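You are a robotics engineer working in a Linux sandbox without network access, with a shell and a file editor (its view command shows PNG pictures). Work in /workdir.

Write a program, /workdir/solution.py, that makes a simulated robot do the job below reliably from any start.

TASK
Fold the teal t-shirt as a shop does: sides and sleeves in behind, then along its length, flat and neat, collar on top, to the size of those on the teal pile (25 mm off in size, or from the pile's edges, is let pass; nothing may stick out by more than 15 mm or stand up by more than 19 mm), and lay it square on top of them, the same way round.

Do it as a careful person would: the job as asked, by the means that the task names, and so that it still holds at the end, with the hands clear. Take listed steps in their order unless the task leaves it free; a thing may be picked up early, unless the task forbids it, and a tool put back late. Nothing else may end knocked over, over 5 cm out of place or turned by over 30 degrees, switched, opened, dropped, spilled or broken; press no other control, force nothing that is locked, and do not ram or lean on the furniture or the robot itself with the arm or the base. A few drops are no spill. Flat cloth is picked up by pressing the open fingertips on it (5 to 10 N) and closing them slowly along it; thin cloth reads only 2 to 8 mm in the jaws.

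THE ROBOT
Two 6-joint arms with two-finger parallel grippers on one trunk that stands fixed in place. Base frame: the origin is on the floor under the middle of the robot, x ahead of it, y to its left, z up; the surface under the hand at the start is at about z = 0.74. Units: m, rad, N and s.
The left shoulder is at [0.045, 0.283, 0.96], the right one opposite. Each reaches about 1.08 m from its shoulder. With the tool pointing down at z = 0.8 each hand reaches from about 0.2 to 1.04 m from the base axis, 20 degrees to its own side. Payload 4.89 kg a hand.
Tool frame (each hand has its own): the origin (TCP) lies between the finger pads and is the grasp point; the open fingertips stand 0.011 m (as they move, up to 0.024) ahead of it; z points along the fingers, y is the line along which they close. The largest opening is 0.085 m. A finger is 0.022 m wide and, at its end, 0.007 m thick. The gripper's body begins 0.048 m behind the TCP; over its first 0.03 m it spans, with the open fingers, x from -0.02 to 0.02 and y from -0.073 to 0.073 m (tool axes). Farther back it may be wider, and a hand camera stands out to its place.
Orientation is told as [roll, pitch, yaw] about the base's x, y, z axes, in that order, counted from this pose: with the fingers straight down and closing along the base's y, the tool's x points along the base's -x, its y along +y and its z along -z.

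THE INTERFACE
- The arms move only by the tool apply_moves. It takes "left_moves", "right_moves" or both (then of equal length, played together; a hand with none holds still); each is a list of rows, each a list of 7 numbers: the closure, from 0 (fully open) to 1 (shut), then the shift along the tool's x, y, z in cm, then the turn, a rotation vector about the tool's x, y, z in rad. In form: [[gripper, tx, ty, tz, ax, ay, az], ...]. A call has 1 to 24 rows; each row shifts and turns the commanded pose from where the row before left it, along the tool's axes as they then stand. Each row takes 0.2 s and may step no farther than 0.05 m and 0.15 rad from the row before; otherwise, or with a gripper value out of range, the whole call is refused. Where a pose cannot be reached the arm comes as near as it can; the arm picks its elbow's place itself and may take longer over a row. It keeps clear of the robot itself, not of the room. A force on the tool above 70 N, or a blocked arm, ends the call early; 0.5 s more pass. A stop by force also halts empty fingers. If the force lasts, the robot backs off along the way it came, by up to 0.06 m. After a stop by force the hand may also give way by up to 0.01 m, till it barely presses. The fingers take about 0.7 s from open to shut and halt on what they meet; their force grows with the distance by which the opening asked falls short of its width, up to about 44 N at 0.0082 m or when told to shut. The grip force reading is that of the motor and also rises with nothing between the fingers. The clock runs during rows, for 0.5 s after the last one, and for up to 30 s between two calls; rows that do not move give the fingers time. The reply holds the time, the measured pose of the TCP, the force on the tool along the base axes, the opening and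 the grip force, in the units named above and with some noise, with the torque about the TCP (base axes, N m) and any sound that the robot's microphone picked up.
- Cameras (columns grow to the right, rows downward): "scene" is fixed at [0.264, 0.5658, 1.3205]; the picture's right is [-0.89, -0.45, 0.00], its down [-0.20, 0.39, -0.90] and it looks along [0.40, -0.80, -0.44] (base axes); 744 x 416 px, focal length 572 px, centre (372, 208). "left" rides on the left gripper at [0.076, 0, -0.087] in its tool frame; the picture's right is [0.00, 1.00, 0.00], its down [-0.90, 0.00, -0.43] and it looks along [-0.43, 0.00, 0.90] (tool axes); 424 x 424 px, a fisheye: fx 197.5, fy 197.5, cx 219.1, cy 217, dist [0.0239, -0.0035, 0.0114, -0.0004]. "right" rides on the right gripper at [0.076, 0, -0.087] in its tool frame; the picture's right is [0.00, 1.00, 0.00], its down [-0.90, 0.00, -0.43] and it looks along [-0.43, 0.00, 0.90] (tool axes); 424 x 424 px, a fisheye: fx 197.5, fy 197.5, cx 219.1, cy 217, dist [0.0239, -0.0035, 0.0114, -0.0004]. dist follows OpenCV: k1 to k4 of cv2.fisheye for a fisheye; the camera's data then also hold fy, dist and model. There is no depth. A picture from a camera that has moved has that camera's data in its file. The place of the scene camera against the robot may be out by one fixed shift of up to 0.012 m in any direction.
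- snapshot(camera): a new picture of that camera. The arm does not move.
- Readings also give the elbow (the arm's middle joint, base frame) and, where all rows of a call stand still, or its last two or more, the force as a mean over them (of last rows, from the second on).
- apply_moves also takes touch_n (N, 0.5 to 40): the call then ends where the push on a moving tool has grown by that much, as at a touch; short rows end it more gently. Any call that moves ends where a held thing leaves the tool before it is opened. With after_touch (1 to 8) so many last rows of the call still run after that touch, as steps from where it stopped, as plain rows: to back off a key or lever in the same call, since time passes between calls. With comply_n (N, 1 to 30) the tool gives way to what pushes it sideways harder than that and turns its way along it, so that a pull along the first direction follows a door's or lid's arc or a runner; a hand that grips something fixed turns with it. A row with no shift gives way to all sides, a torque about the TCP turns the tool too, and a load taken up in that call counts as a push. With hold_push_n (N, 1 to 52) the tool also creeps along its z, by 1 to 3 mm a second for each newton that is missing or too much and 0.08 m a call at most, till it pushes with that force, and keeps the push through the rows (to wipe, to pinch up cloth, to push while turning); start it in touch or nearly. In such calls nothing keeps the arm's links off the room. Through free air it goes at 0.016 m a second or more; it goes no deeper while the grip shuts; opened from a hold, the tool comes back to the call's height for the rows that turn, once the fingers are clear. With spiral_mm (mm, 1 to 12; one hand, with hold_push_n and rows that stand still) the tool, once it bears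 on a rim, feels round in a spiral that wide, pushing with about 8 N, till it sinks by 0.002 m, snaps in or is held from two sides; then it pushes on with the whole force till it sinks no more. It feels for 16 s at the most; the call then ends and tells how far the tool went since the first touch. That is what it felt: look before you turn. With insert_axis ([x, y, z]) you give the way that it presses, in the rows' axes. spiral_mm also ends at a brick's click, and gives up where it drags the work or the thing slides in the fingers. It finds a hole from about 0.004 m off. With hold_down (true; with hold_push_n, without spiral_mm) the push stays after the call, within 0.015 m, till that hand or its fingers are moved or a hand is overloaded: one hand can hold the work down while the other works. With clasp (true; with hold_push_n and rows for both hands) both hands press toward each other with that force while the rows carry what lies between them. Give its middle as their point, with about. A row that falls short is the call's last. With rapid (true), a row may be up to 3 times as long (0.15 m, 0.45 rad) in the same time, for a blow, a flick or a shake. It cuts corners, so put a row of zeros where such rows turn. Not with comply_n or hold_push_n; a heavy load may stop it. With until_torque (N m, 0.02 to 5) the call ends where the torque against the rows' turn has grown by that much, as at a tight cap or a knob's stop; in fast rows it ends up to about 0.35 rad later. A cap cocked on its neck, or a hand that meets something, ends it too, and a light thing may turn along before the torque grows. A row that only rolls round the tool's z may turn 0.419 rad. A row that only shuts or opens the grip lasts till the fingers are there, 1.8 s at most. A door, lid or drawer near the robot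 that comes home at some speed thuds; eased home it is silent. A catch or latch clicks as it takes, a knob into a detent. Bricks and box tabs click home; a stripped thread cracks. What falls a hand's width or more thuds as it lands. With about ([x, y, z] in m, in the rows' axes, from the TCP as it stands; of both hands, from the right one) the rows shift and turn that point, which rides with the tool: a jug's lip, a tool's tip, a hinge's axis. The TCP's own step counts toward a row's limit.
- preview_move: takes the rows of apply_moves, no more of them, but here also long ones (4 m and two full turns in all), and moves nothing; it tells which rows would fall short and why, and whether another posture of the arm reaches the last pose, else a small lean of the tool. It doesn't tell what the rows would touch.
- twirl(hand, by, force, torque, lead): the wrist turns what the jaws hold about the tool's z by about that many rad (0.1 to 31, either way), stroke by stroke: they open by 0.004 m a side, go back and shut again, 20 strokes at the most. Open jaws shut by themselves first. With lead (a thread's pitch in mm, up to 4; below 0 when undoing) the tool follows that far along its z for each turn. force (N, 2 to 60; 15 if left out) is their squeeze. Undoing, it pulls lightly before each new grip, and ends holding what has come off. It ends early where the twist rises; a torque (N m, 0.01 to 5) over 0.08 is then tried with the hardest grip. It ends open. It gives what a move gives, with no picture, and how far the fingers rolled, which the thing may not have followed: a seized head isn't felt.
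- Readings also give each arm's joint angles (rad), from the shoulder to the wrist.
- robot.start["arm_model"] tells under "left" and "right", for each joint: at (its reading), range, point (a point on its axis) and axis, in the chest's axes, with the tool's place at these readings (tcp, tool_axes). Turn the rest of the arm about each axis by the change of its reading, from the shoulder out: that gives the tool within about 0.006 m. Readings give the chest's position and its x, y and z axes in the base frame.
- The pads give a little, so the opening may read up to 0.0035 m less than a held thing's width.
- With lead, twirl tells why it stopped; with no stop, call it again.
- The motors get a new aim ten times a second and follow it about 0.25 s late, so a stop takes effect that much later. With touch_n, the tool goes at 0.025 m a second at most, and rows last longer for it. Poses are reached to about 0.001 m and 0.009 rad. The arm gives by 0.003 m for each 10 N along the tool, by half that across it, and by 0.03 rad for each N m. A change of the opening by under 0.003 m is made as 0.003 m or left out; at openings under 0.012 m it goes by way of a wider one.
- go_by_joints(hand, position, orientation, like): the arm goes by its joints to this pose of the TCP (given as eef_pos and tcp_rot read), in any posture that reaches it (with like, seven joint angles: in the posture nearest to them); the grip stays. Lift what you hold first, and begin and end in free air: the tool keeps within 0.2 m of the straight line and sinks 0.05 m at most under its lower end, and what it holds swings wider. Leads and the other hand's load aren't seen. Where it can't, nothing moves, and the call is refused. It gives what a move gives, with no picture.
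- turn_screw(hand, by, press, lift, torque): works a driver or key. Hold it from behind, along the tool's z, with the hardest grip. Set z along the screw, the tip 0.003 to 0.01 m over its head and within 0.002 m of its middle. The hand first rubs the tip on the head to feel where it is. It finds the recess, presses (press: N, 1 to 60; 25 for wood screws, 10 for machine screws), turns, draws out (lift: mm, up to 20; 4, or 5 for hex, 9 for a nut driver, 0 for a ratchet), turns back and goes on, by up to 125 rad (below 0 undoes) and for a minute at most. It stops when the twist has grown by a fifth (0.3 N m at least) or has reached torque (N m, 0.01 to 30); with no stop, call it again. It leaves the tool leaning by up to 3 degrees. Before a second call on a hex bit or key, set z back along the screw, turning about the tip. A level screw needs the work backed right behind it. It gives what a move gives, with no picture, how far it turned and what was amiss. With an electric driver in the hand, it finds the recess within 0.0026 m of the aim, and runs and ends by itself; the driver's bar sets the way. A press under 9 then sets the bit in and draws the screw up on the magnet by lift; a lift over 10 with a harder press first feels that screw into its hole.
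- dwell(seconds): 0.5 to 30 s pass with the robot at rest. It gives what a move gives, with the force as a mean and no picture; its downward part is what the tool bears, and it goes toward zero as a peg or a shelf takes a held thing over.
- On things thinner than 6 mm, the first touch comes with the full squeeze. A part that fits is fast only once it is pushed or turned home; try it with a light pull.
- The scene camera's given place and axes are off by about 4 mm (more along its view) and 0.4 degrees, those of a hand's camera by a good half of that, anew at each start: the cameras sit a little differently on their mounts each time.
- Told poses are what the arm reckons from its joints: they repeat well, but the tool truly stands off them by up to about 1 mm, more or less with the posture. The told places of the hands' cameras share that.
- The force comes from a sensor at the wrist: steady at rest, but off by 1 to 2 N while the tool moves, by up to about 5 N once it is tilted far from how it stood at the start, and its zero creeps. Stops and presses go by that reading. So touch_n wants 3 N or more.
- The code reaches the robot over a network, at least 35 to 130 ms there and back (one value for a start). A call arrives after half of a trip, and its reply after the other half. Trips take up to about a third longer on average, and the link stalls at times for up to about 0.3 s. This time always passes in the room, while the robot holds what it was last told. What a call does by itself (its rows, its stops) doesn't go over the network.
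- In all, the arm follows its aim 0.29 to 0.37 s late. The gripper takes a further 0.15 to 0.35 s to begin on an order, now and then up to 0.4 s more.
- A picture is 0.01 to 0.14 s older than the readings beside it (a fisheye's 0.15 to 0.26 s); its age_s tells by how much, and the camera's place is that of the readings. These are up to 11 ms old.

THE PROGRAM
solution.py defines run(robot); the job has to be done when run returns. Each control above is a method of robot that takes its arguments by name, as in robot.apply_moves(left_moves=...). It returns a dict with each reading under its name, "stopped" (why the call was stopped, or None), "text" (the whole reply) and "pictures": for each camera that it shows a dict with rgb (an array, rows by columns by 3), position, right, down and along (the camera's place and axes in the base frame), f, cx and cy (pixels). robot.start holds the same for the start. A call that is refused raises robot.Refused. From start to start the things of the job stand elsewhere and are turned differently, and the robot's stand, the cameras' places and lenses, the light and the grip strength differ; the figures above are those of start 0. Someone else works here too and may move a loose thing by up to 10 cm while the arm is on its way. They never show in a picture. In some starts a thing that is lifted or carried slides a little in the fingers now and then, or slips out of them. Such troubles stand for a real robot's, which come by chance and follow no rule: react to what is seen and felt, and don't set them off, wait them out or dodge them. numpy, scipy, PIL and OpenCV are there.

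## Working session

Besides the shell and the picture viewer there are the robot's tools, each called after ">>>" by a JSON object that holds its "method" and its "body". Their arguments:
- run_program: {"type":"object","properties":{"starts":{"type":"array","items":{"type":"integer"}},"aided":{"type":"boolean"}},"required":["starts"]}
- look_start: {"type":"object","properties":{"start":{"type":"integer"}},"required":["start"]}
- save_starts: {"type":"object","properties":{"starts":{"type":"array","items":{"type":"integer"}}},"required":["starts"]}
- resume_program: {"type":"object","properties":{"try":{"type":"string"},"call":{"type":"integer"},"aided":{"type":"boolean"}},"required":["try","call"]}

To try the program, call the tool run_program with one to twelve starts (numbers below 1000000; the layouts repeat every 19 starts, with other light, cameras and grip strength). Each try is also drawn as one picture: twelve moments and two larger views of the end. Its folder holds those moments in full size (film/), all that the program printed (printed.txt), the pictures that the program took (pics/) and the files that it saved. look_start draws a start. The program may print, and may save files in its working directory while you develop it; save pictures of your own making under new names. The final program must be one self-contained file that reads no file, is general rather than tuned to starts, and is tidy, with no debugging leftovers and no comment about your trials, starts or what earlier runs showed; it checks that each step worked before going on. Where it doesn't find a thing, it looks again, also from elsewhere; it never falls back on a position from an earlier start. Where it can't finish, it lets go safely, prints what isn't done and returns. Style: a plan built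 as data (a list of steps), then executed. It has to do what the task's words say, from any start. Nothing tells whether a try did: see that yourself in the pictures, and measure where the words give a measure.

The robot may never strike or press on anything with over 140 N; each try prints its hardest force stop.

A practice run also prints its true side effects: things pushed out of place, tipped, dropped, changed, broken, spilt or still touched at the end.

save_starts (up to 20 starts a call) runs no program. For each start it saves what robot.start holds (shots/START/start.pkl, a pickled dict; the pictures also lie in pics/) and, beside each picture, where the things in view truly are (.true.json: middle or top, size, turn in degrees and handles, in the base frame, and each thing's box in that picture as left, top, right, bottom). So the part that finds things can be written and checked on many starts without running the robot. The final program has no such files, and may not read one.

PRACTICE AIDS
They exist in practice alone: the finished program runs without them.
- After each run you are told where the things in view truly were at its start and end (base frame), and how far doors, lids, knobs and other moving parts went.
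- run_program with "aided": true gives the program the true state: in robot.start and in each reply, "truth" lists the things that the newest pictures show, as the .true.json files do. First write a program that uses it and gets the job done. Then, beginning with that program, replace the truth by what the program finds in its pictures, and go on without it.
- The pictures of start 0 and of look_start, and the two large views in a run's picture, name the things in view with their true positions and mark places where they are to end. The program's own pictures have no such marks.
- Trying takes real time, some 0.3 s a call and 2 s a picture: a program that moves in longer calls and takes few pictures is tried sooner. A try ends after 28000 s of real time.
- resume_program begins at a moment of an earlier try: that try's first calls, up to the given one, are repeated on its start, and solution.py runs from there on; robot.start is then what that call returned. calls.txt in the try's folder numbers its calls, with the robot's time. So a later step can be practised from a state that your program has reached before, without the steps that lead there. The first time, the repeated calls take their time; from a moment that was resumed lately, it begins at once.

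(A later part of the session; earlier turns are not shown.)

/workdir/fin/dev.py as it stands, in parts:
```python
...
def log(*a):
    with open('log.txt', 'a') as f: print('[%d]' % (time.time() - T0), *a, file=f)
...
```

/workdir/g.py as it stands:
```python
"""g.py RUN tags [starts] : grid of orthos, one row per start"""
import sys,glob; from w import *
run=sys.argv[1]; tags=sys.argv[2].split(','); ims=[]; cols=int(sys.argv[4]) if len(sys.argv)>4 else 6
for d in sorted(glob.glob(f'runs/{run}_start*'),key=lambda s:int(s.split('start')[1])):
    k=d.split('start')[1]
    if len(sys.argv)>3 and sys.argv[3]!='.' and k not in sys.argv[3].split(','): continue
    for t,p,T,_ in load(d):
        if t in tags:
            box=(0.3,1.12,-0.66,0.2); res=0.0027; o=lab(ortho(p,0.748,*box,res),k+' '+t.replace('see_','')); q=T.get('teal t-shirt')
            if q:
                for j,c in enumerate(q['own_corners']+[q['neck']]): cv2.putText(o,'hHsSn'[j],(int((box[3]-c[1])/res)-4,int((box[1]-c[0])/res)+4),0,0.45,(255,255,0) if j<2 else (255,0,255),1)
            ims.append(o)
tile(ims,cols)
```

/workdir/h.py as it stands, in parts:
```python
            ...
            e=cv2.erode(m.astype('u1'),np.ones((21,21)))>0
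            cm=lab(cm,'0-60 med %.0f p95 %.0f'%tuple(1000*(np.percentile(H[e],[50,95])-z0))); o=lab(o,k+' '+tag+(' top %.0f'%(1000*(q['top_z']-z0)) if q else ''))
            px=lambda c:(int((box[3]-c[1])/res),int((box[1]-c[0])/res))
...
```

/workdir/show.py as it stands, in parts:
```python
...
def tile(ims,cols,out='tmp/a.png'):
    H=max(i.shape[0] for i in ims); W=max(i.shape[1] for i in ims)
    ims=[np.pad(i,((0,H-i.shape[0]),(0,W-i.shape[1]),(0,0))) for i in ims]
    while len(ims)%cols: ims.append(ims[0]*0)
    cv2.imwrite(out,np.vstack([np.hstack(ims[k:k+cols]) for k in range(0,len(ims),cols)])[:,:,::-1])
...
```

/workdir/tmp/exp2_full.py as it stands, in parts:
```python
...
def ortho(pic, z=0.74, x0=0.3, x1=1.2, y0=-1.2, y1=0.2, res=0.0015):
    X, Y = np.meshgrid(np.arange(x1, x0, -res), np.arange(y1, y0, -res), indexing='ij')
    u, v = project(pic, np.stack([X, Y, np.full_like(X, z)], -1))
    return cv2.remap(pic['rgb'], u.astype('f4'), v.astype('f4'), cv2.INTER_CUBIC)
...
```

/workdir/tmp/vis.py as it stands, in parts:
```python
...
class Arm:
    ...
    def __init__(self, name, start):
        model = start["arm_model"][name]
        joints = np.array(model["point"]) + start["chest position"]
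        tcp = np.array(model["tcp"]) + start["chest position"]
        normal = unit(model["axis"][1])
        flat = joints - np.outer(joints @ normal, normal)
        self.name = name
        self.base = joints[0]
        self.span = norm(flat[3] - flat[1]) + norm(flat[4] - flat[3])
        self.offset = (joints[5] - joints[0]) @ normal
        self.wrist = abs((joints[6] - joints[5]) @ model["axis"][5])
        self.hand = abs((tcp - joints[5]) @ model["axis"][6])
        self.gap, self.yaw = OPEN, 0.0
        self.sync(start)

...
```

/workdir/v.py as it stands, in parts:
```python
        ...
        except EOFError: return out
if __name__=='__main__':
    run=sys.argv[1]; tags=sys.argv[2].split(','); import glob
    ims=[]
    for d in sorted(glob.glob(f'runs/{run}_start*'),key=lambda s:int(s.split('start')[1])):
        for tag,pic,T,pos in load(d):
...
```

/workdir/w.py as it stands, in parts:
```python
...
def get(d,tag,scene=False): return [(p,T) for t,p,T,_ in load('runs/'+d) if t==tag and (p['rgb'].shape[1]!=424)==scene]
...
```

View /workdir/tmp/a.png

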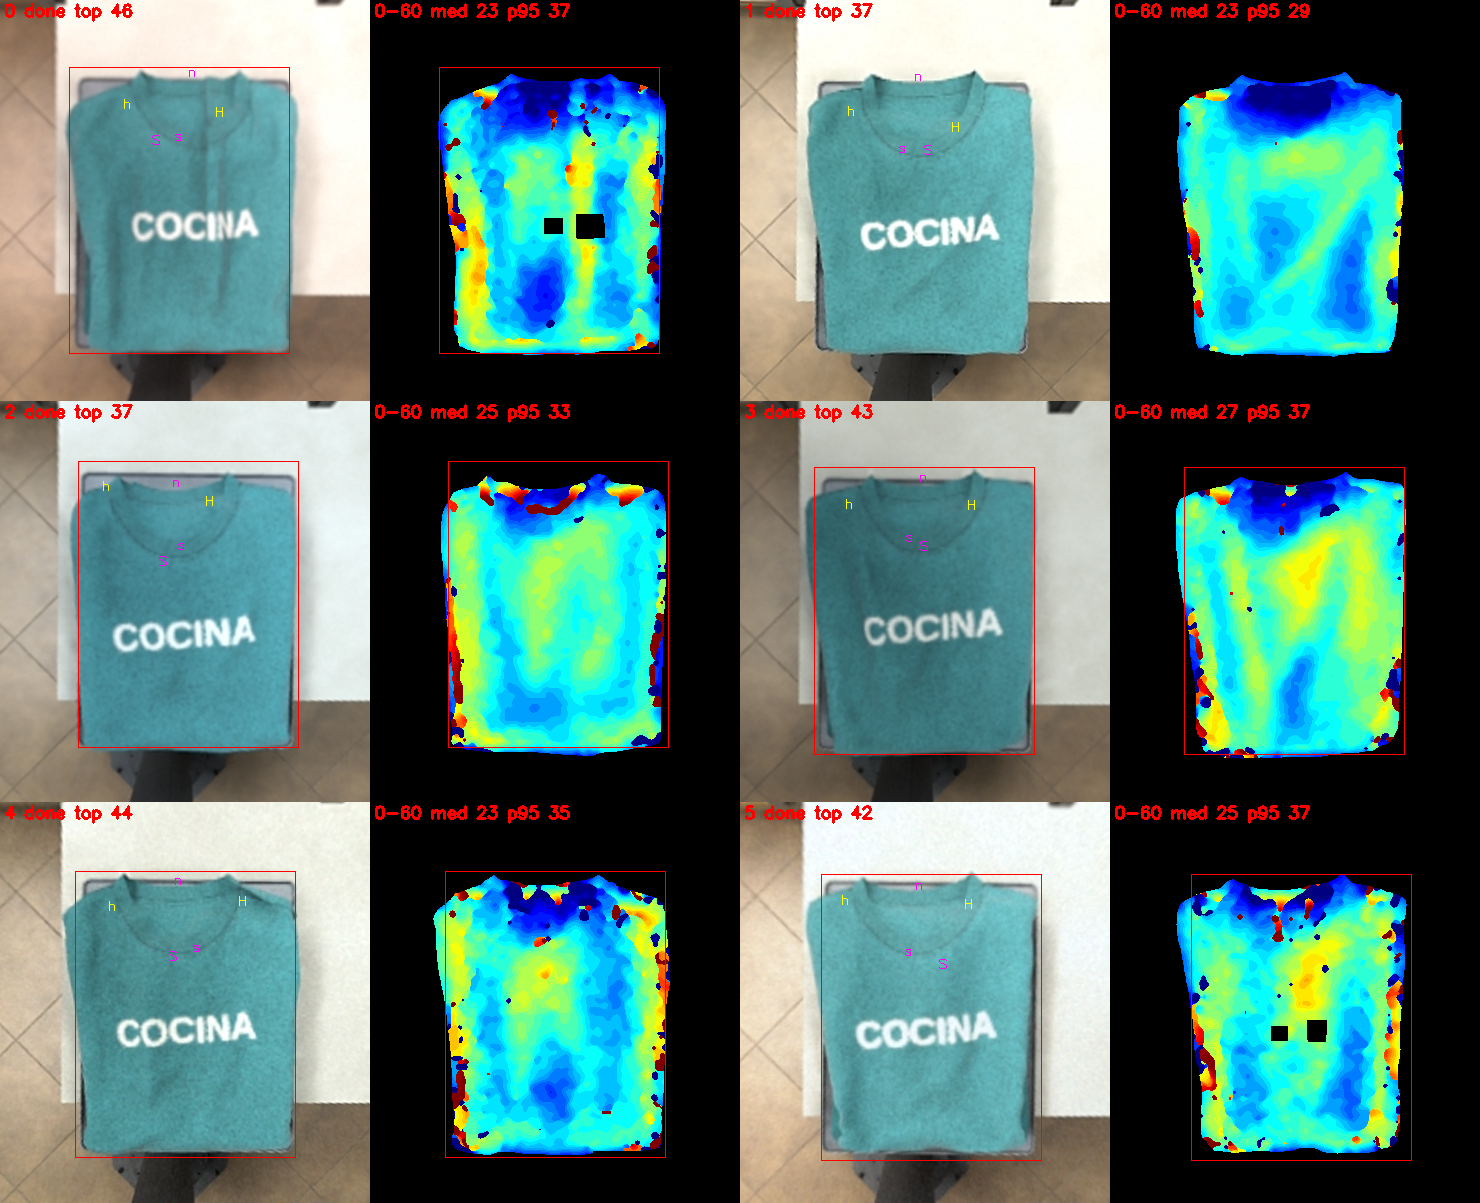

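```bash
cd /workdir; for k in 0 1 2 3 4 5; do echo "== $k"; grep -E "SNAP (see_face|see_first_side|see_strip|see_result)" runs/026_start$k/log.txt | awk '{print $3, $NF}' | tr '\n' ' '; echo; done; ls runs/026_start4 runs/026_start4/film; cat w.py; nproc; uptime
```

```text
== 0
see_face 0.767 see_first_side 0.769 see_strip 0.768 see_result 0.829 
== 1
see_face 0.77 see_first_side 0.766 see_strip 0.769 see_result 0.82 
== 2
see_face 0.765 see_first_side 0.769 see_strip 0.771 see_result 0.82 
== 3
see_face 0.771 see_first_side 0.765 see_strip 0.774 see_result 0.826 
== 4
see_face 0.766 see_first_side 0.773 see_strip 0.777 see_result 0.827 
== 5
see_face 0.765 see_first_side 0.768 see_strip 0.768 see_result 0.825 
runs/026_start4:
calls.txt
film
film.png
log.txt
pics
printed.txt
shots.pkl
solution.py

runs/026_start4/film:
00_0s.png
01_12s.png
02_28s.png
03_42s.png
04_68s.png
05_80s.png
06_98s.png
07_116s.png
08_143s.png
09_162s.png
10_196s.png
11_214s.png
import sys; from v import *
# w.py out-spec: RUN_startK:tag ... [x0 x1 y0 y1 res]
def get(d,tag,scene=False): return [(p,T) for t,p,T,_ in load('runs/'+d) if t==tag and (p['rgb'].shape[1]!=424)==scene]
def view(d,tag,box=(0.33,1.2,-0.5,0.2),res=0.0015,z=0.748):
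    out=[]
    for p,T in get(d,tag):
        o=ortho(p,z,*box,res); o=lab(o,d[-7:].replace('tart','')+' '+tag); t=T.get('teal t-shirt')
        if t:
            cv2.putText(o,'top %.3f'%t['top_z'],(4,34),0,0.5,(255,0,0),1)
            for k,q in enumerate(t['own_corners']+[t['neck']]): cv2.putText(o,'hHsSn'[k],(int((box[3]-q[1])/res)-4,int((box[1]-q[0])/res)+4),0,0.45,(255,255,0) if k<2 else (255,0,255),1)
        out.append(o)
    return out
def height(pics,box,res=0.002,zs=np.arange(0.734,0.85,0.002)):
    C=[]
    for z in zs:
        G=[]
        for p in pics:
            g=ortho(p,z,*box,res).astype('f4').mean(2); g=cv2.GaussianBlur(g,(0,0),0.6)-cv2.GaussianBlur(g,(0,0),2.5); G.append(g/np.sqrt(cv2.GaussianBlur(g*g,(0,0),2.5)+0.3))
        C.append(cv2.GaussianBlur(sum(G[i]*G[j] for i in range(len(G)) for j in range(i)),(0,0),3.5))
    C=np.array(C); H=zs[C.argmax(0)].astype('f4'); return cv2.medianBlur(H,5)
def hview(d,tag,box=(0.33,1.2,-0.4,0.14),res=0.0015,z0=0.74):
    S=get(d,'st_'+tag); pics=[p for p,_ in S]; H=height(pics,box,res); o=ortho(pics[1],z0+0.012,*box,res); f=o.astype(int); m=(f[...,0]<0.8*f[...,1])
    m=cv2.morphologyEx(m.astype('u1'),cv2.MORPH_CLOSE,np.ones((15,15)))>0
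    c=cv2.applyColorMap(np.clip((H-z0)/0.05*255,0,255).astype('u1'),cv2.COLORMAP_JET)[:,:,::-1]*m[...,None]
    c=lab(c,'0-50mm med %.0f p95 %.0f'%tuple(1000*(np.percentile(H[m],[50,95])-z0)))
    return [lab(o,tag+' top %.3f'%S[1][1]['teal t-shirt']['top_z']),c]
2
 01:22:18 up  8:02,  0 users,  load average: 0.29, 0.11, 0.03
```

View /workdir/runs/026_start4/film.png

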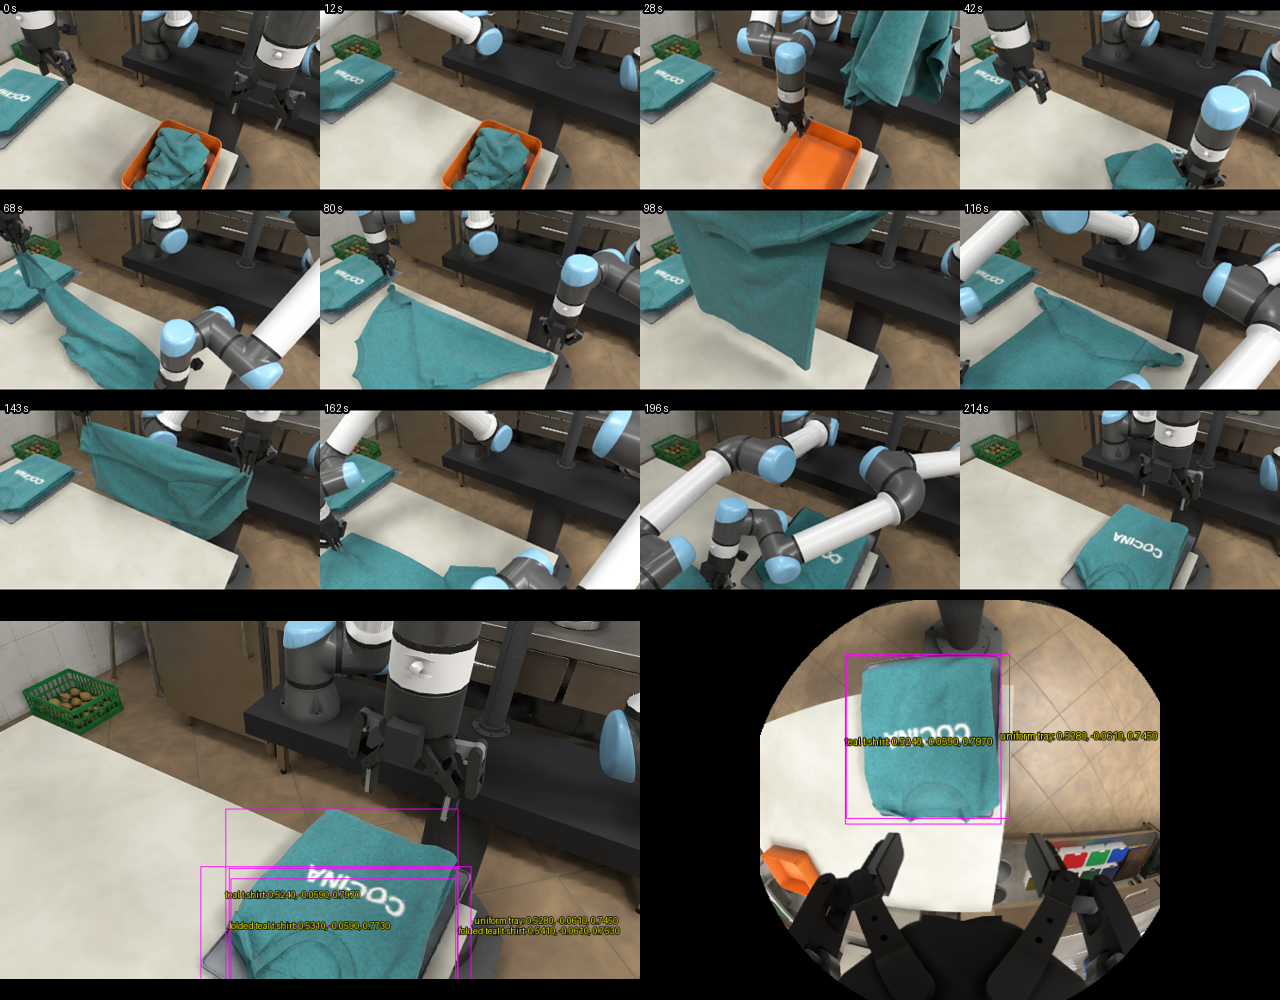

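```bash
cd /workdir && python3 - <<'E'
from w import *
for k in range(6):
    S=get(f'026_start{k}','st_done'); T=S[1][1]
    print(k, T['teal t-shirt']); 
    if k==0: print(T.get('folded teal t-shirt'))
E
cat runs/026_start4/calls.txt | cut -c1-140 | sed -n '1,200p' | awk 'NR%1==0' | tail -45
```

```text
0 {'name': 'teal t-shirt', 'centre': [0.511, -0.068, 0.796], 'corners': [[0.674, -0.207, 0.793], [0.647, 0.09, 0.793], [0.356, 0.055, 0.812], [0.346, -0.196, 0.8]], 'top_z': 0.829, 'own_corners': [[0.658, 0.007, 0.79], [0.647, -0.112, 0.798], [0.616, -0.061, 0.788], [0.611, -0.03, 0.803]], 'lies_open': 0.29, 'neck': [0.699, -0.078, 0.785]}
{'name': 'folded teal t-shirt', 'centre': [0.52, -0.062, 0.773], 'size': [0.286, 0.372, 0.02], 'yaw': -90.0, 'tilt': 0, 'foot_top_z': [0.764, 0.783]}
1 {'name': 'teal t-shirt', 'centre': [0.519, -0.063, 0.797], 'corners': [[0.684, -0.203, 0.803], [0.668, 0.082, 0.81], [0.363, 0.062, 0.803], [0.355, -0.186, 0.796]], 'top_z': 0.82, 'own_corners': [[0.663, 0.027, 0.795], [0.643, -0.107, 0.787], [0.615, -0.04, 0.793], [0.613, -0.073, 0.809]], 'lies_open': 0.29, 'neck': [0.709, -0.06, 0.785]}
2 {'name': 'teal t-shirt', 'centre': [0.519, -0.061, 0.797], 'corners': [[0.676, -0.206, 0.788], [0.672, 0.083, 0.782], [0.364, 0.06, 0.807], [0.365, -0.19, 0.804]], 'top_z': 0.82, 'own_corners': [[0.687, 0.047, 0.793], [0.668, -0.088, 0.796], [0.611, -0.052, 0.792], [0.59, -0.028, 0.808]], 'lies_open': 0.28, 'neck': [0.692, -0.045, 0.785]}
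3 {'name': 'teal t-shirt', 'centre': [0.528, -0.061, 0.797], 'corners': [[0.698, -0.198, 0.806], [0.675, 0.09, 0.809], [0.362, 0.054, 0.814], [0.37, -0.181, 0.797]], 'top_z': 0.826, 'own_corners': [[0.672, 0.039, 0.792], [0.671, -0.12, 0.797], [0.63, -0.04, 0.793], [0.618, -0.059, 0.808]], 'lies_open': 0.28, 'neck': [0.707, -0.057, 0.785]}
4 {'name': 'teal t-shirt', 'centre': [0.524, -0.059, 0.797], 'corners': [[0.671, -0.203, 0.783], [0.664, 0.096, 0.805], [0.363, 0.066, 0.803], [0.366, -0.193, 0.804]], 'top_z': 0.827, 'own_corners': [[0.671, 0.037, 0.795], [0.677, -0.132, 0.788], [0.618, -0.074, 0.791], [0.606, -0.042, 0.795]], 'lies_open': 0.28, 'neck': [0.705, -0.049, 0.785]}
5 {'name': 'teal t-shirt', 'centre': [0.546, -0.057, 0.798], 'corners': [[0.699, -0.198, 0.804], [0.691, 0.099, 0.8], [0.386, 0.053, 0.803], [0.388, -0.179, 0.814]], 'top_z': 0.825, 'own_corners': [[0.7, 0.053, 0.793], [0.694, -0.107, 0.79], [0.634, -0.031, 0.788], [0.616, -0.075, 0.802]], 'lies_open': 0.27, 'neck': [0.719, -0.044, 0.785]}
62 126.8 s apply_moves
63 128.1 s apply_moves
64 130.5 s apply_moves
65 130.6 s snapshot
66 130.8 s preview_move
67 133.4 s apply_moves
68 137.5 s apply_moves
69 143.2 s apply_moves
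70 146.9 s apply_moves
71 148.3 s apply_moves
72 149.6 s apply_moves
73 151.9 s apply_moves
74 152.0 s snapshot
75 152.2 s preview_move
76 154.7 s apply_moves
77 162.0 s apply_moves
78 166.6 s apply_moves
79 168.1 s apply_moves
80 169.5 s apply_moves
81 171.7 s apply_moves
82 171.8 s snapshot
83 174.1 s apply_moves
84 174.1 s snapshot
85 176.2 s apply_moves
86 178.9 s apply_moves
87 184.5 s apply_moves
88 186.0 s apply_moves
89 187.9 s apply_moves
90 188.0 s snapshot
91 189.7 s apply_moves
92 189.8 s preview_move
93 193.0 s apply_moves
94 195.9 s apply_moves
95 201.5 s apply_moves
96 204.3 s apply_moves
97 206.2 s apply_moves
98 207.8 s apply_moves
99 209.9 s apply_moves
100 210.0 s snapshot
101 211.5 s apply_moves
102 211.6 s snapshot
103 212.9 s apply_moves
104 213.0 s snapshot
105 214.4 s apply_moves
106 214.4 s snapshot
```

```bash
cd /workdir && cat v.py | head -40; cat > s2.py <<'E'
import sys,glob; from w import *
def teal(o):
    r,g,b=cv2.split(cv2.GaussianBlur(o.astype('f4'),(0,0),0.8)); return (r<0.8*np.minimum(g,b))&(g>25)
def sweep(pics,box,res,zs,s=3.0):
    C=[]
    for z in zs:
        G=[];M=1
        for p in pics:
            o=ortho(p,z,*box,res); m=cv2.morphologyEx(teal(o).astype('u1'),cv2.MORPH_CLOSE,np.ones((21,21))); 
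            k=cv2.erode(m,np.ones((5,5))).astype('f4'); g=np.log(o.astype('f4').mean(2)+5)
            bl=lambda a,sg: cv2.GaussianBlur(a*k,(0,0),sg)/(cv2.GaussianBlur(k,(0,0),sg)+1e-4)
            g=(bl(g,0.6)-bl(g,2.5))*k; G.append(g/np.sqrt(bl(g*g,2.5)+1e-5)); M=M*m
        C.append(cv2.GaussianBlur(sum(G[i]*G[j] for i in range(len(G)) for j in range(i)),(0,0),s)*M)
    C=np.array(C); return cv2.medianBlur(zs[C.argmax(0)].astype('f4'),5), C.max(0)/3
if __name__=='__main__':
  run=sys.argv[1]; ims=[]
  for d in sorted(glob.glob(f'runs/{run}_start*'),key=lambda s:int(s.split('start')[1])):
    k=d.split('start')[1]
    if len(sys.argv)>3 and k not in sys.argv[3].split(','): continue
    for tag in sys.argv[2].split(','):
      S=get(d[5:],'st_'+tag)
      for i in range(0,len(S)-2,3):
        pics=[p for p,_ in S[i:i+3]]; T=S[i+1][1]; q=T.get('teal t-shirt'); c=np.array(q['centre'][:2]) if q else np.array(pics[1]['position'][:2])
        box=(c[0]-0.215,c[0]+0.235,c[1]-0.19,c[1]+0.19); res=0.0012; z0=0.783
        H,Q=sweep(pics,box,res,np.arange(0.775,0.845,0.0015)); m=Q>0.2
        cm=cv2.applyColorMap(np.clip((H-z0)/0.05*255,0,255).astype('u1'),cv2.COLORMAP_JET)[:,:,::-1]*m[...,None]
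        cm=lab(cm,'0-50 med %.0f p95 %.0f p99 %.0f'%tuple(1000*(np.percentile(H[m],[50,95,99])-z0)))
        o=ortho(pics[1],z0+0.02,*box,res); f=o.astype('f4'); mu=np.median(f[teal(o)],0); o=np.clip((f-mu)*2.2+mu*150/mu[1],0,255).astype('u1')
        o=lab(o,k+' '+tag+(' top %.0f'%(1000*(q['top_z']-z0)) if q else ''))
        px=lambda c:(int((box[3]-c[1])/res),int((box[1]-c[0])/res))
        if q:
            for j,c in enumerate(q['own_corners']+[q['neck']]): cv2.putText(o,'hHsSn'[j],(px(c)[0]-4,px(c)[1]+4),0,0.45,(255,255,0) if j<2 else (255,0,255),1)
        P=next((t['folded teal t-shirt'] for _,t in S[i:i+3] if 'folded teal t-shirt' in t and t['folded teal t-shirt']['centre'][2]>0.76),None)
        if P:
            a=np.radians(P['yaw']+90); R=np.array([[np.cos(a),np.sin(a)],[-np.sin(a),np.cos(a)]]); B=np.array([px(np.array(P['centre'][:2])+np.array(s)*(0.186,0.143)@R) for s in ((1,1),(1,-1),(-1,-1),(-1,1))])
            for im in (o,cm): cv2.polylines(im,[B],True,(255,0,0),1)
        ims+=[o,cm]
  tile(ims,4)
E
time python3 s2.py 026 done
```

```text
import sys; from show import *
def load(d):
    out=[]; f=open(d+'/shots.pkl','rb')
    while True:
        try: out.append(pickle.load(f))
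        except EOFError: return out
if __name__=='__main__':
    run=sys.argv[1]; tags=sys.argv[2].split(','); import glob
    ims=[]
    for d in sorted(glob.glob(f'runs/{run}_start*'),key=lambda s:int(s.split('start')[1])):
        for tag,pic,T,pos in load(d):
            if any(tag.startswith(t) for t in tags) and pic['rgb'].shape[1]==424 and (len(sys.argv)<4 or d.split('start')[1] in sys.argv[3].split(',')):
                o=ortho(pic,0.745,0.3,1.2,-0.7,0.25,0.002); t=T.get('teal t-shirt'); o=lab(o,d.split('start')[1]+' '+tag)
                if t:
                    for k,p in enumerate(t['own_corners']+[t['neck']]): cv2.putText(o,'hHsSn'[k],(int((0.25-p[1])/.002)-4,int((1.2-p[0])/.002)+4),0,0.5,(255,255,0) if k<2 else (255,0,255),2)
                ims.append(o)
    tile(ims,4 if len(ims)>6 else 3)
real	0m15.916s
user	0m16.874s
sys	0m0.879s
```

View /workdir/tmp/a.png

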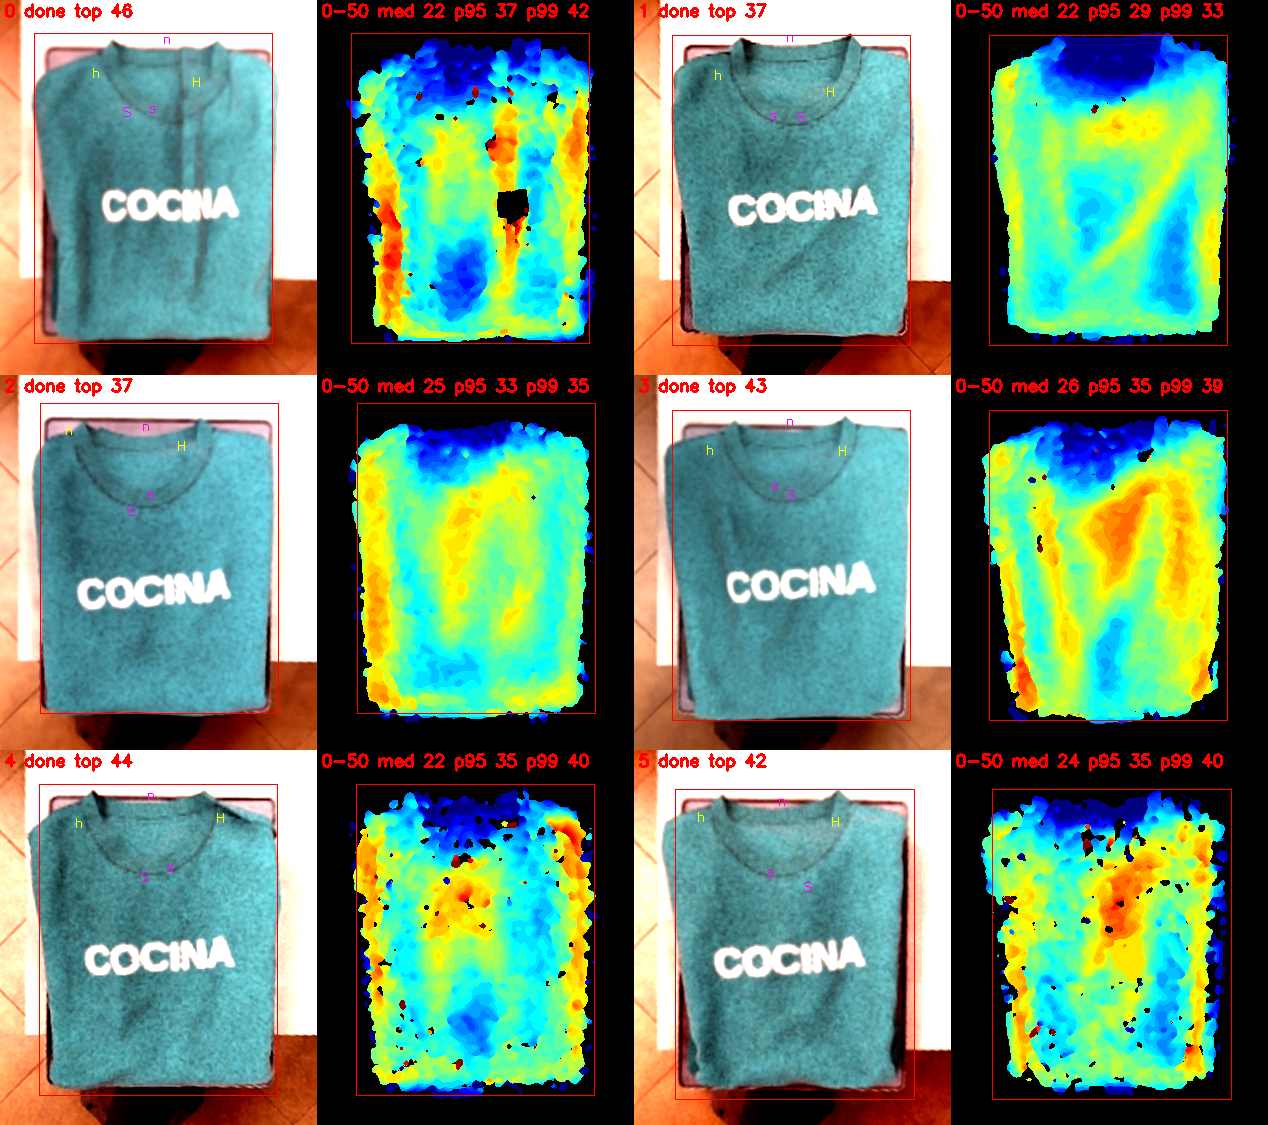

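```bash
cd /workdir && sed -n '/STEP fetch_tray/,/STEP fold_onto_pile/p' runs/026_start3/log.txt | cut -c1-230; for k in 0 1 2 3 4 5; do echo "== $k"; grep -E "seen tray" runs/026_start$k/log.txt | tail -2 | cut -c1-260; grep -E "^\[[0-9]+\] STEP" runs/026_start$k/log.txt | tr '\n' ' ' | sed 's/STEP //g' | cut -c1-900; echo; grep -E "fit|misfit" runs/026_start$k/log.txt | awk '{print $2,$3,$4}' | tr '\n' ';'; echo; done
```

```text
[2824] STEP fetch_tray 180.9
[2826] 183.5 dt 2.6 ('l', [0.5, 0.4, 1.09], [-0.3, -0.2, 0.0], 0.0853) ('r', [0.615, -0.857, 1.12], [0.2, 0.2, -0.4], 0.0853) 
[2828]   SNAP fetch_tray right [[0.802, -0.589, 0.742], [0.89, -0.55, 0.742], [0.793, -0.048, 0.742], [0.956, -0.052, 0.748]] [0.879, 0.084, 0.742] 0.774
[2830] 185.7 dt 2.2 ('r', [0.513, -1.055, 0.793], [-0.3, 0.4, 0.6], 0.0853) 
[2834] 188.3 dt 2.6 ('r', [0.513, -1.055, 0.744], [-0.6, 0.7, 0.1], 0.0853) 
[2843] 194.1 dt 5.8 ('r', [0.522, -0.229, 0.744], [-0.7, -6.3, 0.9], 0.0853) 
[2845] 195.6 dt 1.5 ('r', [0.522, -0.241, 0.894], [-0.1, 1.0, -0.7], 0.0853) 
[2848] 197.5 dt 1.9 ('l', [0.5, 0.4, 1.09], [0.2, 0.1, -0.3], 0.0853) ('r', [0.623, -0.06, 1.12], [-0.1, 0.6, 0.0], 0.0853) 
[2850]   SNAP fetch_tray right [[0.802, -0.589, 0.742], [0.89, -0.55, 0.742], [0.793, -0.048, 0.742], [0.956, -0.052, 0.748]] [0.879, 0.084, 0.742] 0.774
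[2853] 199.5 dt 2.0 ('r', [0.802, -0.069, 0.793], [0.2, 0.2, 0.1], 0.0853) 
[2892] 202.6 dt 3.1 ('r', [0.802, -0.069, 0.748], [0.4, 0.2, 2.9], 0.0853) NOT ARRIVED ["stopped in row 3 (right hand): the force on the tool changed by as much as was asked; the commanded pose now lies on the row's line, as far a
[2922] 204.1 dt 1.5 ('r', [0.814, -0.069, 0.898], [0.0, 0.3, -0.5], 0.0853) 
[2924] 205.8 dt 1.7 ('l', [0.5, 0.4, 1.09], [-0.2, -0.5, 0.2], 0.0853) ('r', [0.661, -0.063, 1.12], [0.5, 0.4, -0.2], 0.0853) 
[2926]   SNAP fetch_tray right [[0.801, -0.588, 0.742], [0.89, -0.55, 0.742], [0.796, -0.049, 0.742], [0.958, -0.053, 0.749]] [0.882, 0.083, 0.742] 0.774
[2926]   seen tray [0.529, -0.063, -0.015] pile [0.529, -0.061, 0.01] basket [1.018, -0.782, -1.58] truth [('folded', [0.534, -0.06, 0.773], -90.0), ('unifor', [0.53, -0.062, 0.745], -91.0)]
[2926] STEP fold_onto_pile 205.8
== 0
[3128]   seen tray [0.513, -0.066, -0.015] pile [0.515, -0.066, 0.01] basket [1.009, -0.786, -1.58] truth [('folded', [0.521, -0.062, 0.773], -90.0), ('unifor', [0.517, -0.062, 0.745], -90.0)]
[3497]   seen tray [0.511, -0.065, -0.01] pile [0.519, -0.069, 0.03] basket [1.009, -0.786, -1.58] truth [('folded', [0.52, -0.062, 0.773], -90.0), ('unifor', [0.517, -0.062, 0.745], -90.0)]
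[0] survey 0.0 [6] clear_tray 3.5 [21] lift_heap 14.4 [142] clear_basket 23.3 [517] take_tip 36.5 [931] take_opposite_tip 52.3 [1410] spread_by_tips 70.2 [1672] see_sleeves 81.4 [1677] spread_by_sleeves 83.5 [2132] see_hem 104.7 [2161] lay_flat 106.8 [2470] see_face 128.8 [2475] see_flat 131.2 [2475] tuck_first_side 131.2 [2777] see_first_side 153.8 [2782] tuck_second_side 156.0 [3097] see_strip 173.2 [3101] fetch_tray 175.5 [3128] fold_onto_pile 192.5 [3492] see_result 217.0 

fit 0.88 [0.16,;fit 0.57 [0.095,;fit 0.90 [0.888,;fit 0.93 [1.052,;edge misfit 0.003;edge misfit 0.006;edge misfit 0.004;
== 1
[2987]   seen tray [0.524, -0.065, -0.005] pile [0.524, -0.067, 0.01] basket [1.016, -0.777, -1.561] truth [('folded', [0.526, -0.062, 0.773], -90.0), ('unifor', [0.525, -0.061, 0.745], -90.0)]
[3365]   seen tray [0.524, -0.063, -0.005] pile [0.534, -0.067, 0.02] basket [1.016, -0.777, -1.561] truth [('folded', [0.526, -0.062, 0.773], -90.0), ('unifor', [0.525, -0.061, 0.745], -90.0)]
[0] survey 0.0 [6] clear_tray 3.4 [33] lift_heap 24.2 [125] clear_basket 32.3 [517] take_tip 47.0 [940] take_opposite_tip 62.5 [1311] spread_by_tips 76.8 [1627] see_sleeves 88.4 [1632] spread_by_sleeves 90.6 [2037] see_hem 111.9 [2057] lay_flat 114.1 [2391] see_face 136.4 [2395] see_flat 138.8 [2395] tuck_first_side 138.8 [2666] see_first_side 160.4 [2671] tuck_second_side 162.7 [2953] see_strip 179.9 [2961] fetch_tray 182.1 [2987] fold_onto_pile 198.4 [3358] see_result 218.3 

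fit 0.84 [0.115,;fit 0.57 [0.066,;fit 0.90 [0.892,;fit 0.92 [1.045,;edge misfit 0.002;edge misfit 0.005;edge misfit 0.008;
== 2
[3033]   seen tray [0.528, -0.059, -0.015] pile [0.526, -0.059, 0.0] basket [1.016, -0.784, -1.58] truth [('folded', [0.534, -0.062, 0.773], -90.0), ('unifor', [0.531, -0.063, 0.745], -91.0)]
[3432]   seen tray [0.526, -0.057, -0.015] pile [0.524, -0.057, 0.02] basket [1.016, -0.784, -1.58] truth [('folded', [0.534, -0.062, 0.773], -90.0), ('unifor', [0.531, -0.063, 0.745], -91.0)]
[0] survey 0.0 [6] clear_tray 3.4 [32] lift_heap 24.3 [269] clear_basket 35.0 [630] take_tip 49.3 [931] take_opposite_tip 61.0 [1314] spread_by_tips 75.2 [1611] see_sleeves 86.6 [1634] spread_by_sleeves 88.7 [2061] see_hem 110.3 [2079] lay_flat 112.4 [2423] see_face 134.4 [2427] see_flat 136.8 [2427] tuck_first_side 136.8 [2695] see_first_side 158.9 [2699] tuck_second_side 161.2 [2997] see_strip 178.3 [3006] fetch_tray 180.4 [3033] fold_onto_pile 198.3 [3419] see_result 221.7 

fit 0.91 [0.197,;fit 0.50 [0.146,;fit 0.86 [0.893,;fit 0.89 [1.047,;edge misfit 0.002;edge misfit 0.004;edge misfit 0.004;
== 3
[2926]   seen tray [0.529, -0.063, -0.015] pile [0.529, -0.061, 0.01] basket [1.018, -0.782, -1.58] truth [('folded', [0.534, -0.06, 0.773], -90.0), ('unifor', [0.53, -0.062, 0.745], -91.0)]
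[3450]   seen tray [0.526, -0.06, -0.022] pile [0.532, -0.06, 0.038] basket [1.018, -0.782, -1.58] truth [('folded', [0.534, -0.06, 0.773], -90.0), ('unifor', [0.53, -0.062, 0.745], -91.0)]
[0] survey 0.0 [6] clear_tray 3.6 [37] lift_heap 23.9 [179] clear_basket 32.6 [502] take_tip 45.9 [894] take_opposite_tip 61.6 [1233] spread_by_tips 76.4 [1487] see_sleeves 87.6 [1492] spread_by_sleeves 89.7 [1987] see_hem 113.5 [1994] lay_flat 115.7 [2369] see_face 138.8 [2373] see_flat 141.2 [2373] tuck_first_side 141.2 [2615] see_first_side 163.2 [2620] tuck_second_side 165.5 [2820] see_strip 178.8 [2824] fetch_tray 180.9 [2926] fold_onto_pile 205.8 [3445] see_result 229.6 

fit 0.91 [0.262,;fit 0.48 [0.211,;fit 0.88 [0.902,;fit 0.90 [1.053,;edge misfit 0.002;edge misfit 0.006;edge misfit 0.005;
== 4
[2954]   seen tray [0.529, -0.063, 0.0] pile [0.529, -0.061, 0.0] basket [1.014, -0.778, -1.58] truth [('folded', [0.532, -0.059, 0.773], -90.0), ('unifor', [0.528, -0.061, 0.745], -90.0)]
[3321]   seen tray [0.527, -0.062, -0.002] pile [0.533, -0.058, 0.038] basket [1.014, -0.778, -1.58] truth [('folded', [0.531, -0.059, 0.773], -90.0), ('unifor', [0.528, -0.061, 0.745], -90.0)]
[0] survey 0.0 [6] clear_tray 3.6 [20] lift_heap 15.0 [132] clear_basket 24.5 [503] take_tip 38.2 [888] take_opposite_tip 54.0 [1248] spread_by_tips 68.3 [1532] see_sleeves 79.8 [1552] spread_by_sleeves 82.0 [1991] see_hem 103.6 [2001] lay_flat 105.7 [2353] see_face 128.1 [2363] see_flat 130.5 [2363] tuck_first_side 130.5 [2620] see_first_side 149.6 [2625] tuck_second_side 151.9 [2915] see_strip 169.5 [2931] fetch_tray 171.7 [2954] fold_onto_pile 187.9 [3313] see_result 207.8 

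fit 0.91 [0.266,;fit 0.48 [0.219,;fit 0.86 [0.913,;fit 0.92 [1.05,;edge misfit 0.002;edge misfit 0.007;edge misfit 0.006;
== 5
[3078]   seen tray [0.544, -0.059, -0.005] pile [0.546, -0.059, 0.01] basket [1.016, -0.781, -1.561] truth [('folded', [0.548, -0.06, 0.773], -90.0), ('unifor', [0.545, -0.06, 0.745], -91.0)]
[3474]   seen tray [0.542, -0.06, 0.003] pile [0.552, -0.052, 0.028] basket [1.016, -0.781, -1.561] truth [('folded', [0.548, -0.06, 0.773], -90.0), ('unifor', [0.545, -0.06, 0.745], -91.0)]
[0] survey 0.0 [6] clear_tray 3.6 [32] lift_heap 24.2 [300] clear_basket 35.8 [638] take_tip 50.5 [919] take_opposite_tip 62.3 [1305] spread_by_tips 77.3 [1616] see_sleeves 89.5 [1620] spread_by_sleeves 91.6 [2094] see_hem 113.0 [2109] lay_flat 115.2 [2447] see_face 138.6 [2452] see_flat 141.0 [2452] tuck_first_side 141.0 [2699] see_first_side 159.7 [2704] tuck_second_side 161.9 [3043] see_strip 180.7 [3048] fetch_tray 182.9 [3078] fold_onto_pile 199.0 [3469] see_result 222.8 

fit 0.92 [0.214,;fit 0.47 [0.172,;fit 0.88 [0.896,;fit 0.91 [1.058,;edge misfit 0.002;edge misfit 0.004;edge misfit 0.005;
```

```bash
cd /workdir && python3 g.py 026 see_sleeves,see_hem,see_face,see_first_side,see_strip . 5; cat dry.py mock.py
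```

```text
import sys,os; from mock import *; from v import load
import cv2
def dry(start,**over):
    g={}; exec(open('solution.py').read(),g); G=type('G',(),{})(); G.__dict__=g; r=Mock(start); r.start['truth']=[]
    g['log']=lambda *a:(print(*a) if a[0] in('SETBACK',) or 'Trace' in str(a[0]) else None)
    conf=g['configure']; g['configure']=lambda *a:(conf(*a),g.update(over),g['DEV'].update(limit=900))
    import json,glob; T={}
    for f in glob.glob(f'runs/004_start{start or 1}/shots.pkl'):
        for p,TT in load(os.path.dirname(f))[0]: T.update({t['name']:t for t in TT})
    F=lambda n:G.Frame(T[n]['centre'],np.radians(T[n]['yaw']+90)); st=dict(tray=F('uniform tray'),basket=F('laundry basket'),job=None)
    old={t:p for t,p,_,_ in load('runs/007_start5') if p['rgb'].shape[1]==424}
    def poly(P): return cv2.fillPoly(np.zeros(G.MAP_CELLS,'u1'),[G.cells_of(np.array(P))[:,::-1].astype('i4')],1)>0
    half=np.array(G.HEM+G.FLANK+G.SLEEVE+G.SHOULDER); whole=np.vstack([half,half[::-1]*[1,-1]])
    init=G.Job.__init__
    def I(s,rb): init(s,rb); st['job']=s
    G.Job.__init__=I
    class Fake(G.View):
        def basket(s,a): return st['job'].basket or st['basket']
        def pile(s,last=None,z=0): return st['job'].pile or st['tray']
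        def tray(s,p): return p
        def teal(s,z):
            tag=G.DEV['tag']; W=1; w=G.STRIP_WIDTH
            if tag=='lift_heap': return G.covered_by(st['basket'],(0.2,0.16))
            m=dict(take_tip='drag1',take_opposite_tip='drag2',see_sleeves='laid0',see_hem='laid1').get(tag)
            if m: return G.View.teal.__get__(real(old[m]))(z)
            if tag=='see_face': f=G.Frame((1.04,-0.19 if W>0 else -0.15),np.pi); return poly(f.xy(whole))&~G.covered_by(G.Frame(f.xy((0.463,0)),0),(0.02,0.1))
            P=whole.copy(); h=w/2
            if tag=='see_first_side': P[:,1]=np.maximum(P[:,1],-h) if W>0 else np.minimum(P[:,1],h); return poly(G.Frame((1.015-h if W>0 else 0.44+h,-0.565),np.pi/2).xy(P))
            P[:,1]=np.clip(P[:,1],-h,h); return poly(G.Frame((1.015-h,-0.565),np.pi/2).xy(P))
    real=G.View; realteal=real.teal
    Fake.teal.__globals__
    def teal(s,z,f=Fake.teal):
        m=dict(take_tip='drag1',take_opposite_tip='drag2',see_sleeves='laid0',see_hem='laid1').get(G.DEV['tag'])
        return realteal(real(old[m]),z) if m else f(s,z)
    Fake.teal=teal; g['View']=Fake
    am=r.apply_moves
    import io,contextlib
    def A(**k):
        b=io.StringIO()
        with contextlib.redirect_stdout(b): o=am(**k)
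        if b.getvalue(): print(G.DEV['tag'],b.getvalue().strip())
        return o
    r.apply_moves=A; os.chdir('tmp'); g['run'](r); os.chdir('..'); os.remove('tmp/shots.pkl'); print('end',r.t)
if __name__=='__main__':
    for k in sys.argv[1:]: print('== start',k); dry(int(k))
"""kinematic dry run: joint limits, reach, rough arm-arm distance"""
import sys,pickle,numpy as np; sys.path.insert(0,'src'); from kin import Chain
from scipy.spatial.transform import Rotation as Rot
DOWN=np.diag([-1.,1,-1])
def segd(a,b,c,d):
    t=np.linspace(0,1,12)[:,None]; P=a+(b-a)*t; Q=c+(d-c)*t; return np.linalg.norm(P[:,None]-Q[None],axis=2).min()
class Mock:
    class Refused(Exception): pass
    def __init__(s,start=0):
        s.start=pickle.load(open(f'shots/{start}/start.pkl','rb')); s.ch={h:Chain(s.start['arm_model'][h],np.array(s.start['chest position'])) for h in ('left','right')}
        s.q={h:c.at.copy() for h,c in s.ch.items()}; s.pose={h:c.fk(c.at)[:2] for h,c in s.ch.items()}; s.gap={h:0.085 for h in s.ch}; s.t=0; s.quiet=False
    def read(s):
        r=dict(time_s=s.t,stopped=None,text='')
        for h in s.ch:
            p,R=s.pose[h]; r.update({h+'_eef_pos':list(p.round(4)),h+'_tcp_rot':list(Rot.from_matrix(R@DOWN).as_euler('xyz')),h+'_force':[0,0,0],h+'_finger_gap':max(s.gap[h],0.003),h+'_joint angles':list(np.insert(s.q[h],2,0))})
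        return r
    def apply_moves(s,left_moves=None,right_moves=None,**k):
        rows={h:r for h,r in (('left',left_moves),('right',right_moves)) if r is not None}; n=len(next(iter(rows.values()))); assert n<=24; bad=[]; near=9
        for i in range(n):
            for h,r in rows.items():
                row=np.array(r[i]); assert np.linalg.norm(row[1:4])<=(15 if k.get('rapid') else 5) and np.linalg.norm(row[4:])<=(0.45 if k.get('rapid') else 0.15),row
                p,R=s.pose[h]; p=p+R@row[1:4]/100; R=R@Rot.from_rotvec(row[4:]).as_matrix(); s.pose[h]=(p,R); s.gap[h]=0.085*(1-row[0]); s.q[h],ok=s.ch[h].ik(p,R,s.q[h])
                if not ok: bad.append((h,i,tuple(p.round(2)),tuple(s.q[h].round(2))))
            sk={h:np.vstack([s.ch[h].fk(s.q[h])[2][1:],s.pose[h][0]]) for h in s.ch}
            d=min(segd(*sk['left'][a:a+2],*sk['right'][b:b+2]) for a in range(5) for b in range(5))
            if d<near: near,where=d,(i,tuple(s.pose['left'][0].round(2)),tuple(s.pose['right'][0].round(2)))
        s.t+=0.2*n+0.7
        if not s.quiet and (bad or near<0.2): print('t %.1f'%s.t,'BAD' if bad else '',str(bad[:1]).replace('np.float64',''),len(bad),'near %.3f'%near,str(where).replace('np.float64',''))
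        return s.read()
    def preview_move(s,**k): return dict(text='every row is in reach')
    def snapshot(s,camera): return dict(pictures=s.start['pictures'])
def rect(x0,x1,y0,y1): return np.stack(np.meshgrid(np.arange(x0,x1,0.002),np.arange(y0,y1,0.002)),-1).reshape(-1,2)
def dry(shapes,pre=None):
    import os; g={}; exec(open('solution.py').read(),g); r=Mock(); g['log']=lambda *a:None; g['snap']=lambda rig,c,tag='':tag; g['cloth_pts']=lambda tag,**k:shapes[tag]
    if pre:
        g['setup'](r); pre(g); r.start={**r.start,**r.read()}
    g['run'](r); print('end',r.t); return g,r
def hemhold(g): g['m'](dict(left=g['To']((0.6,0.05,1.44),0.),right=g['To']((0.6,-0.43,1.44),0.)))
```

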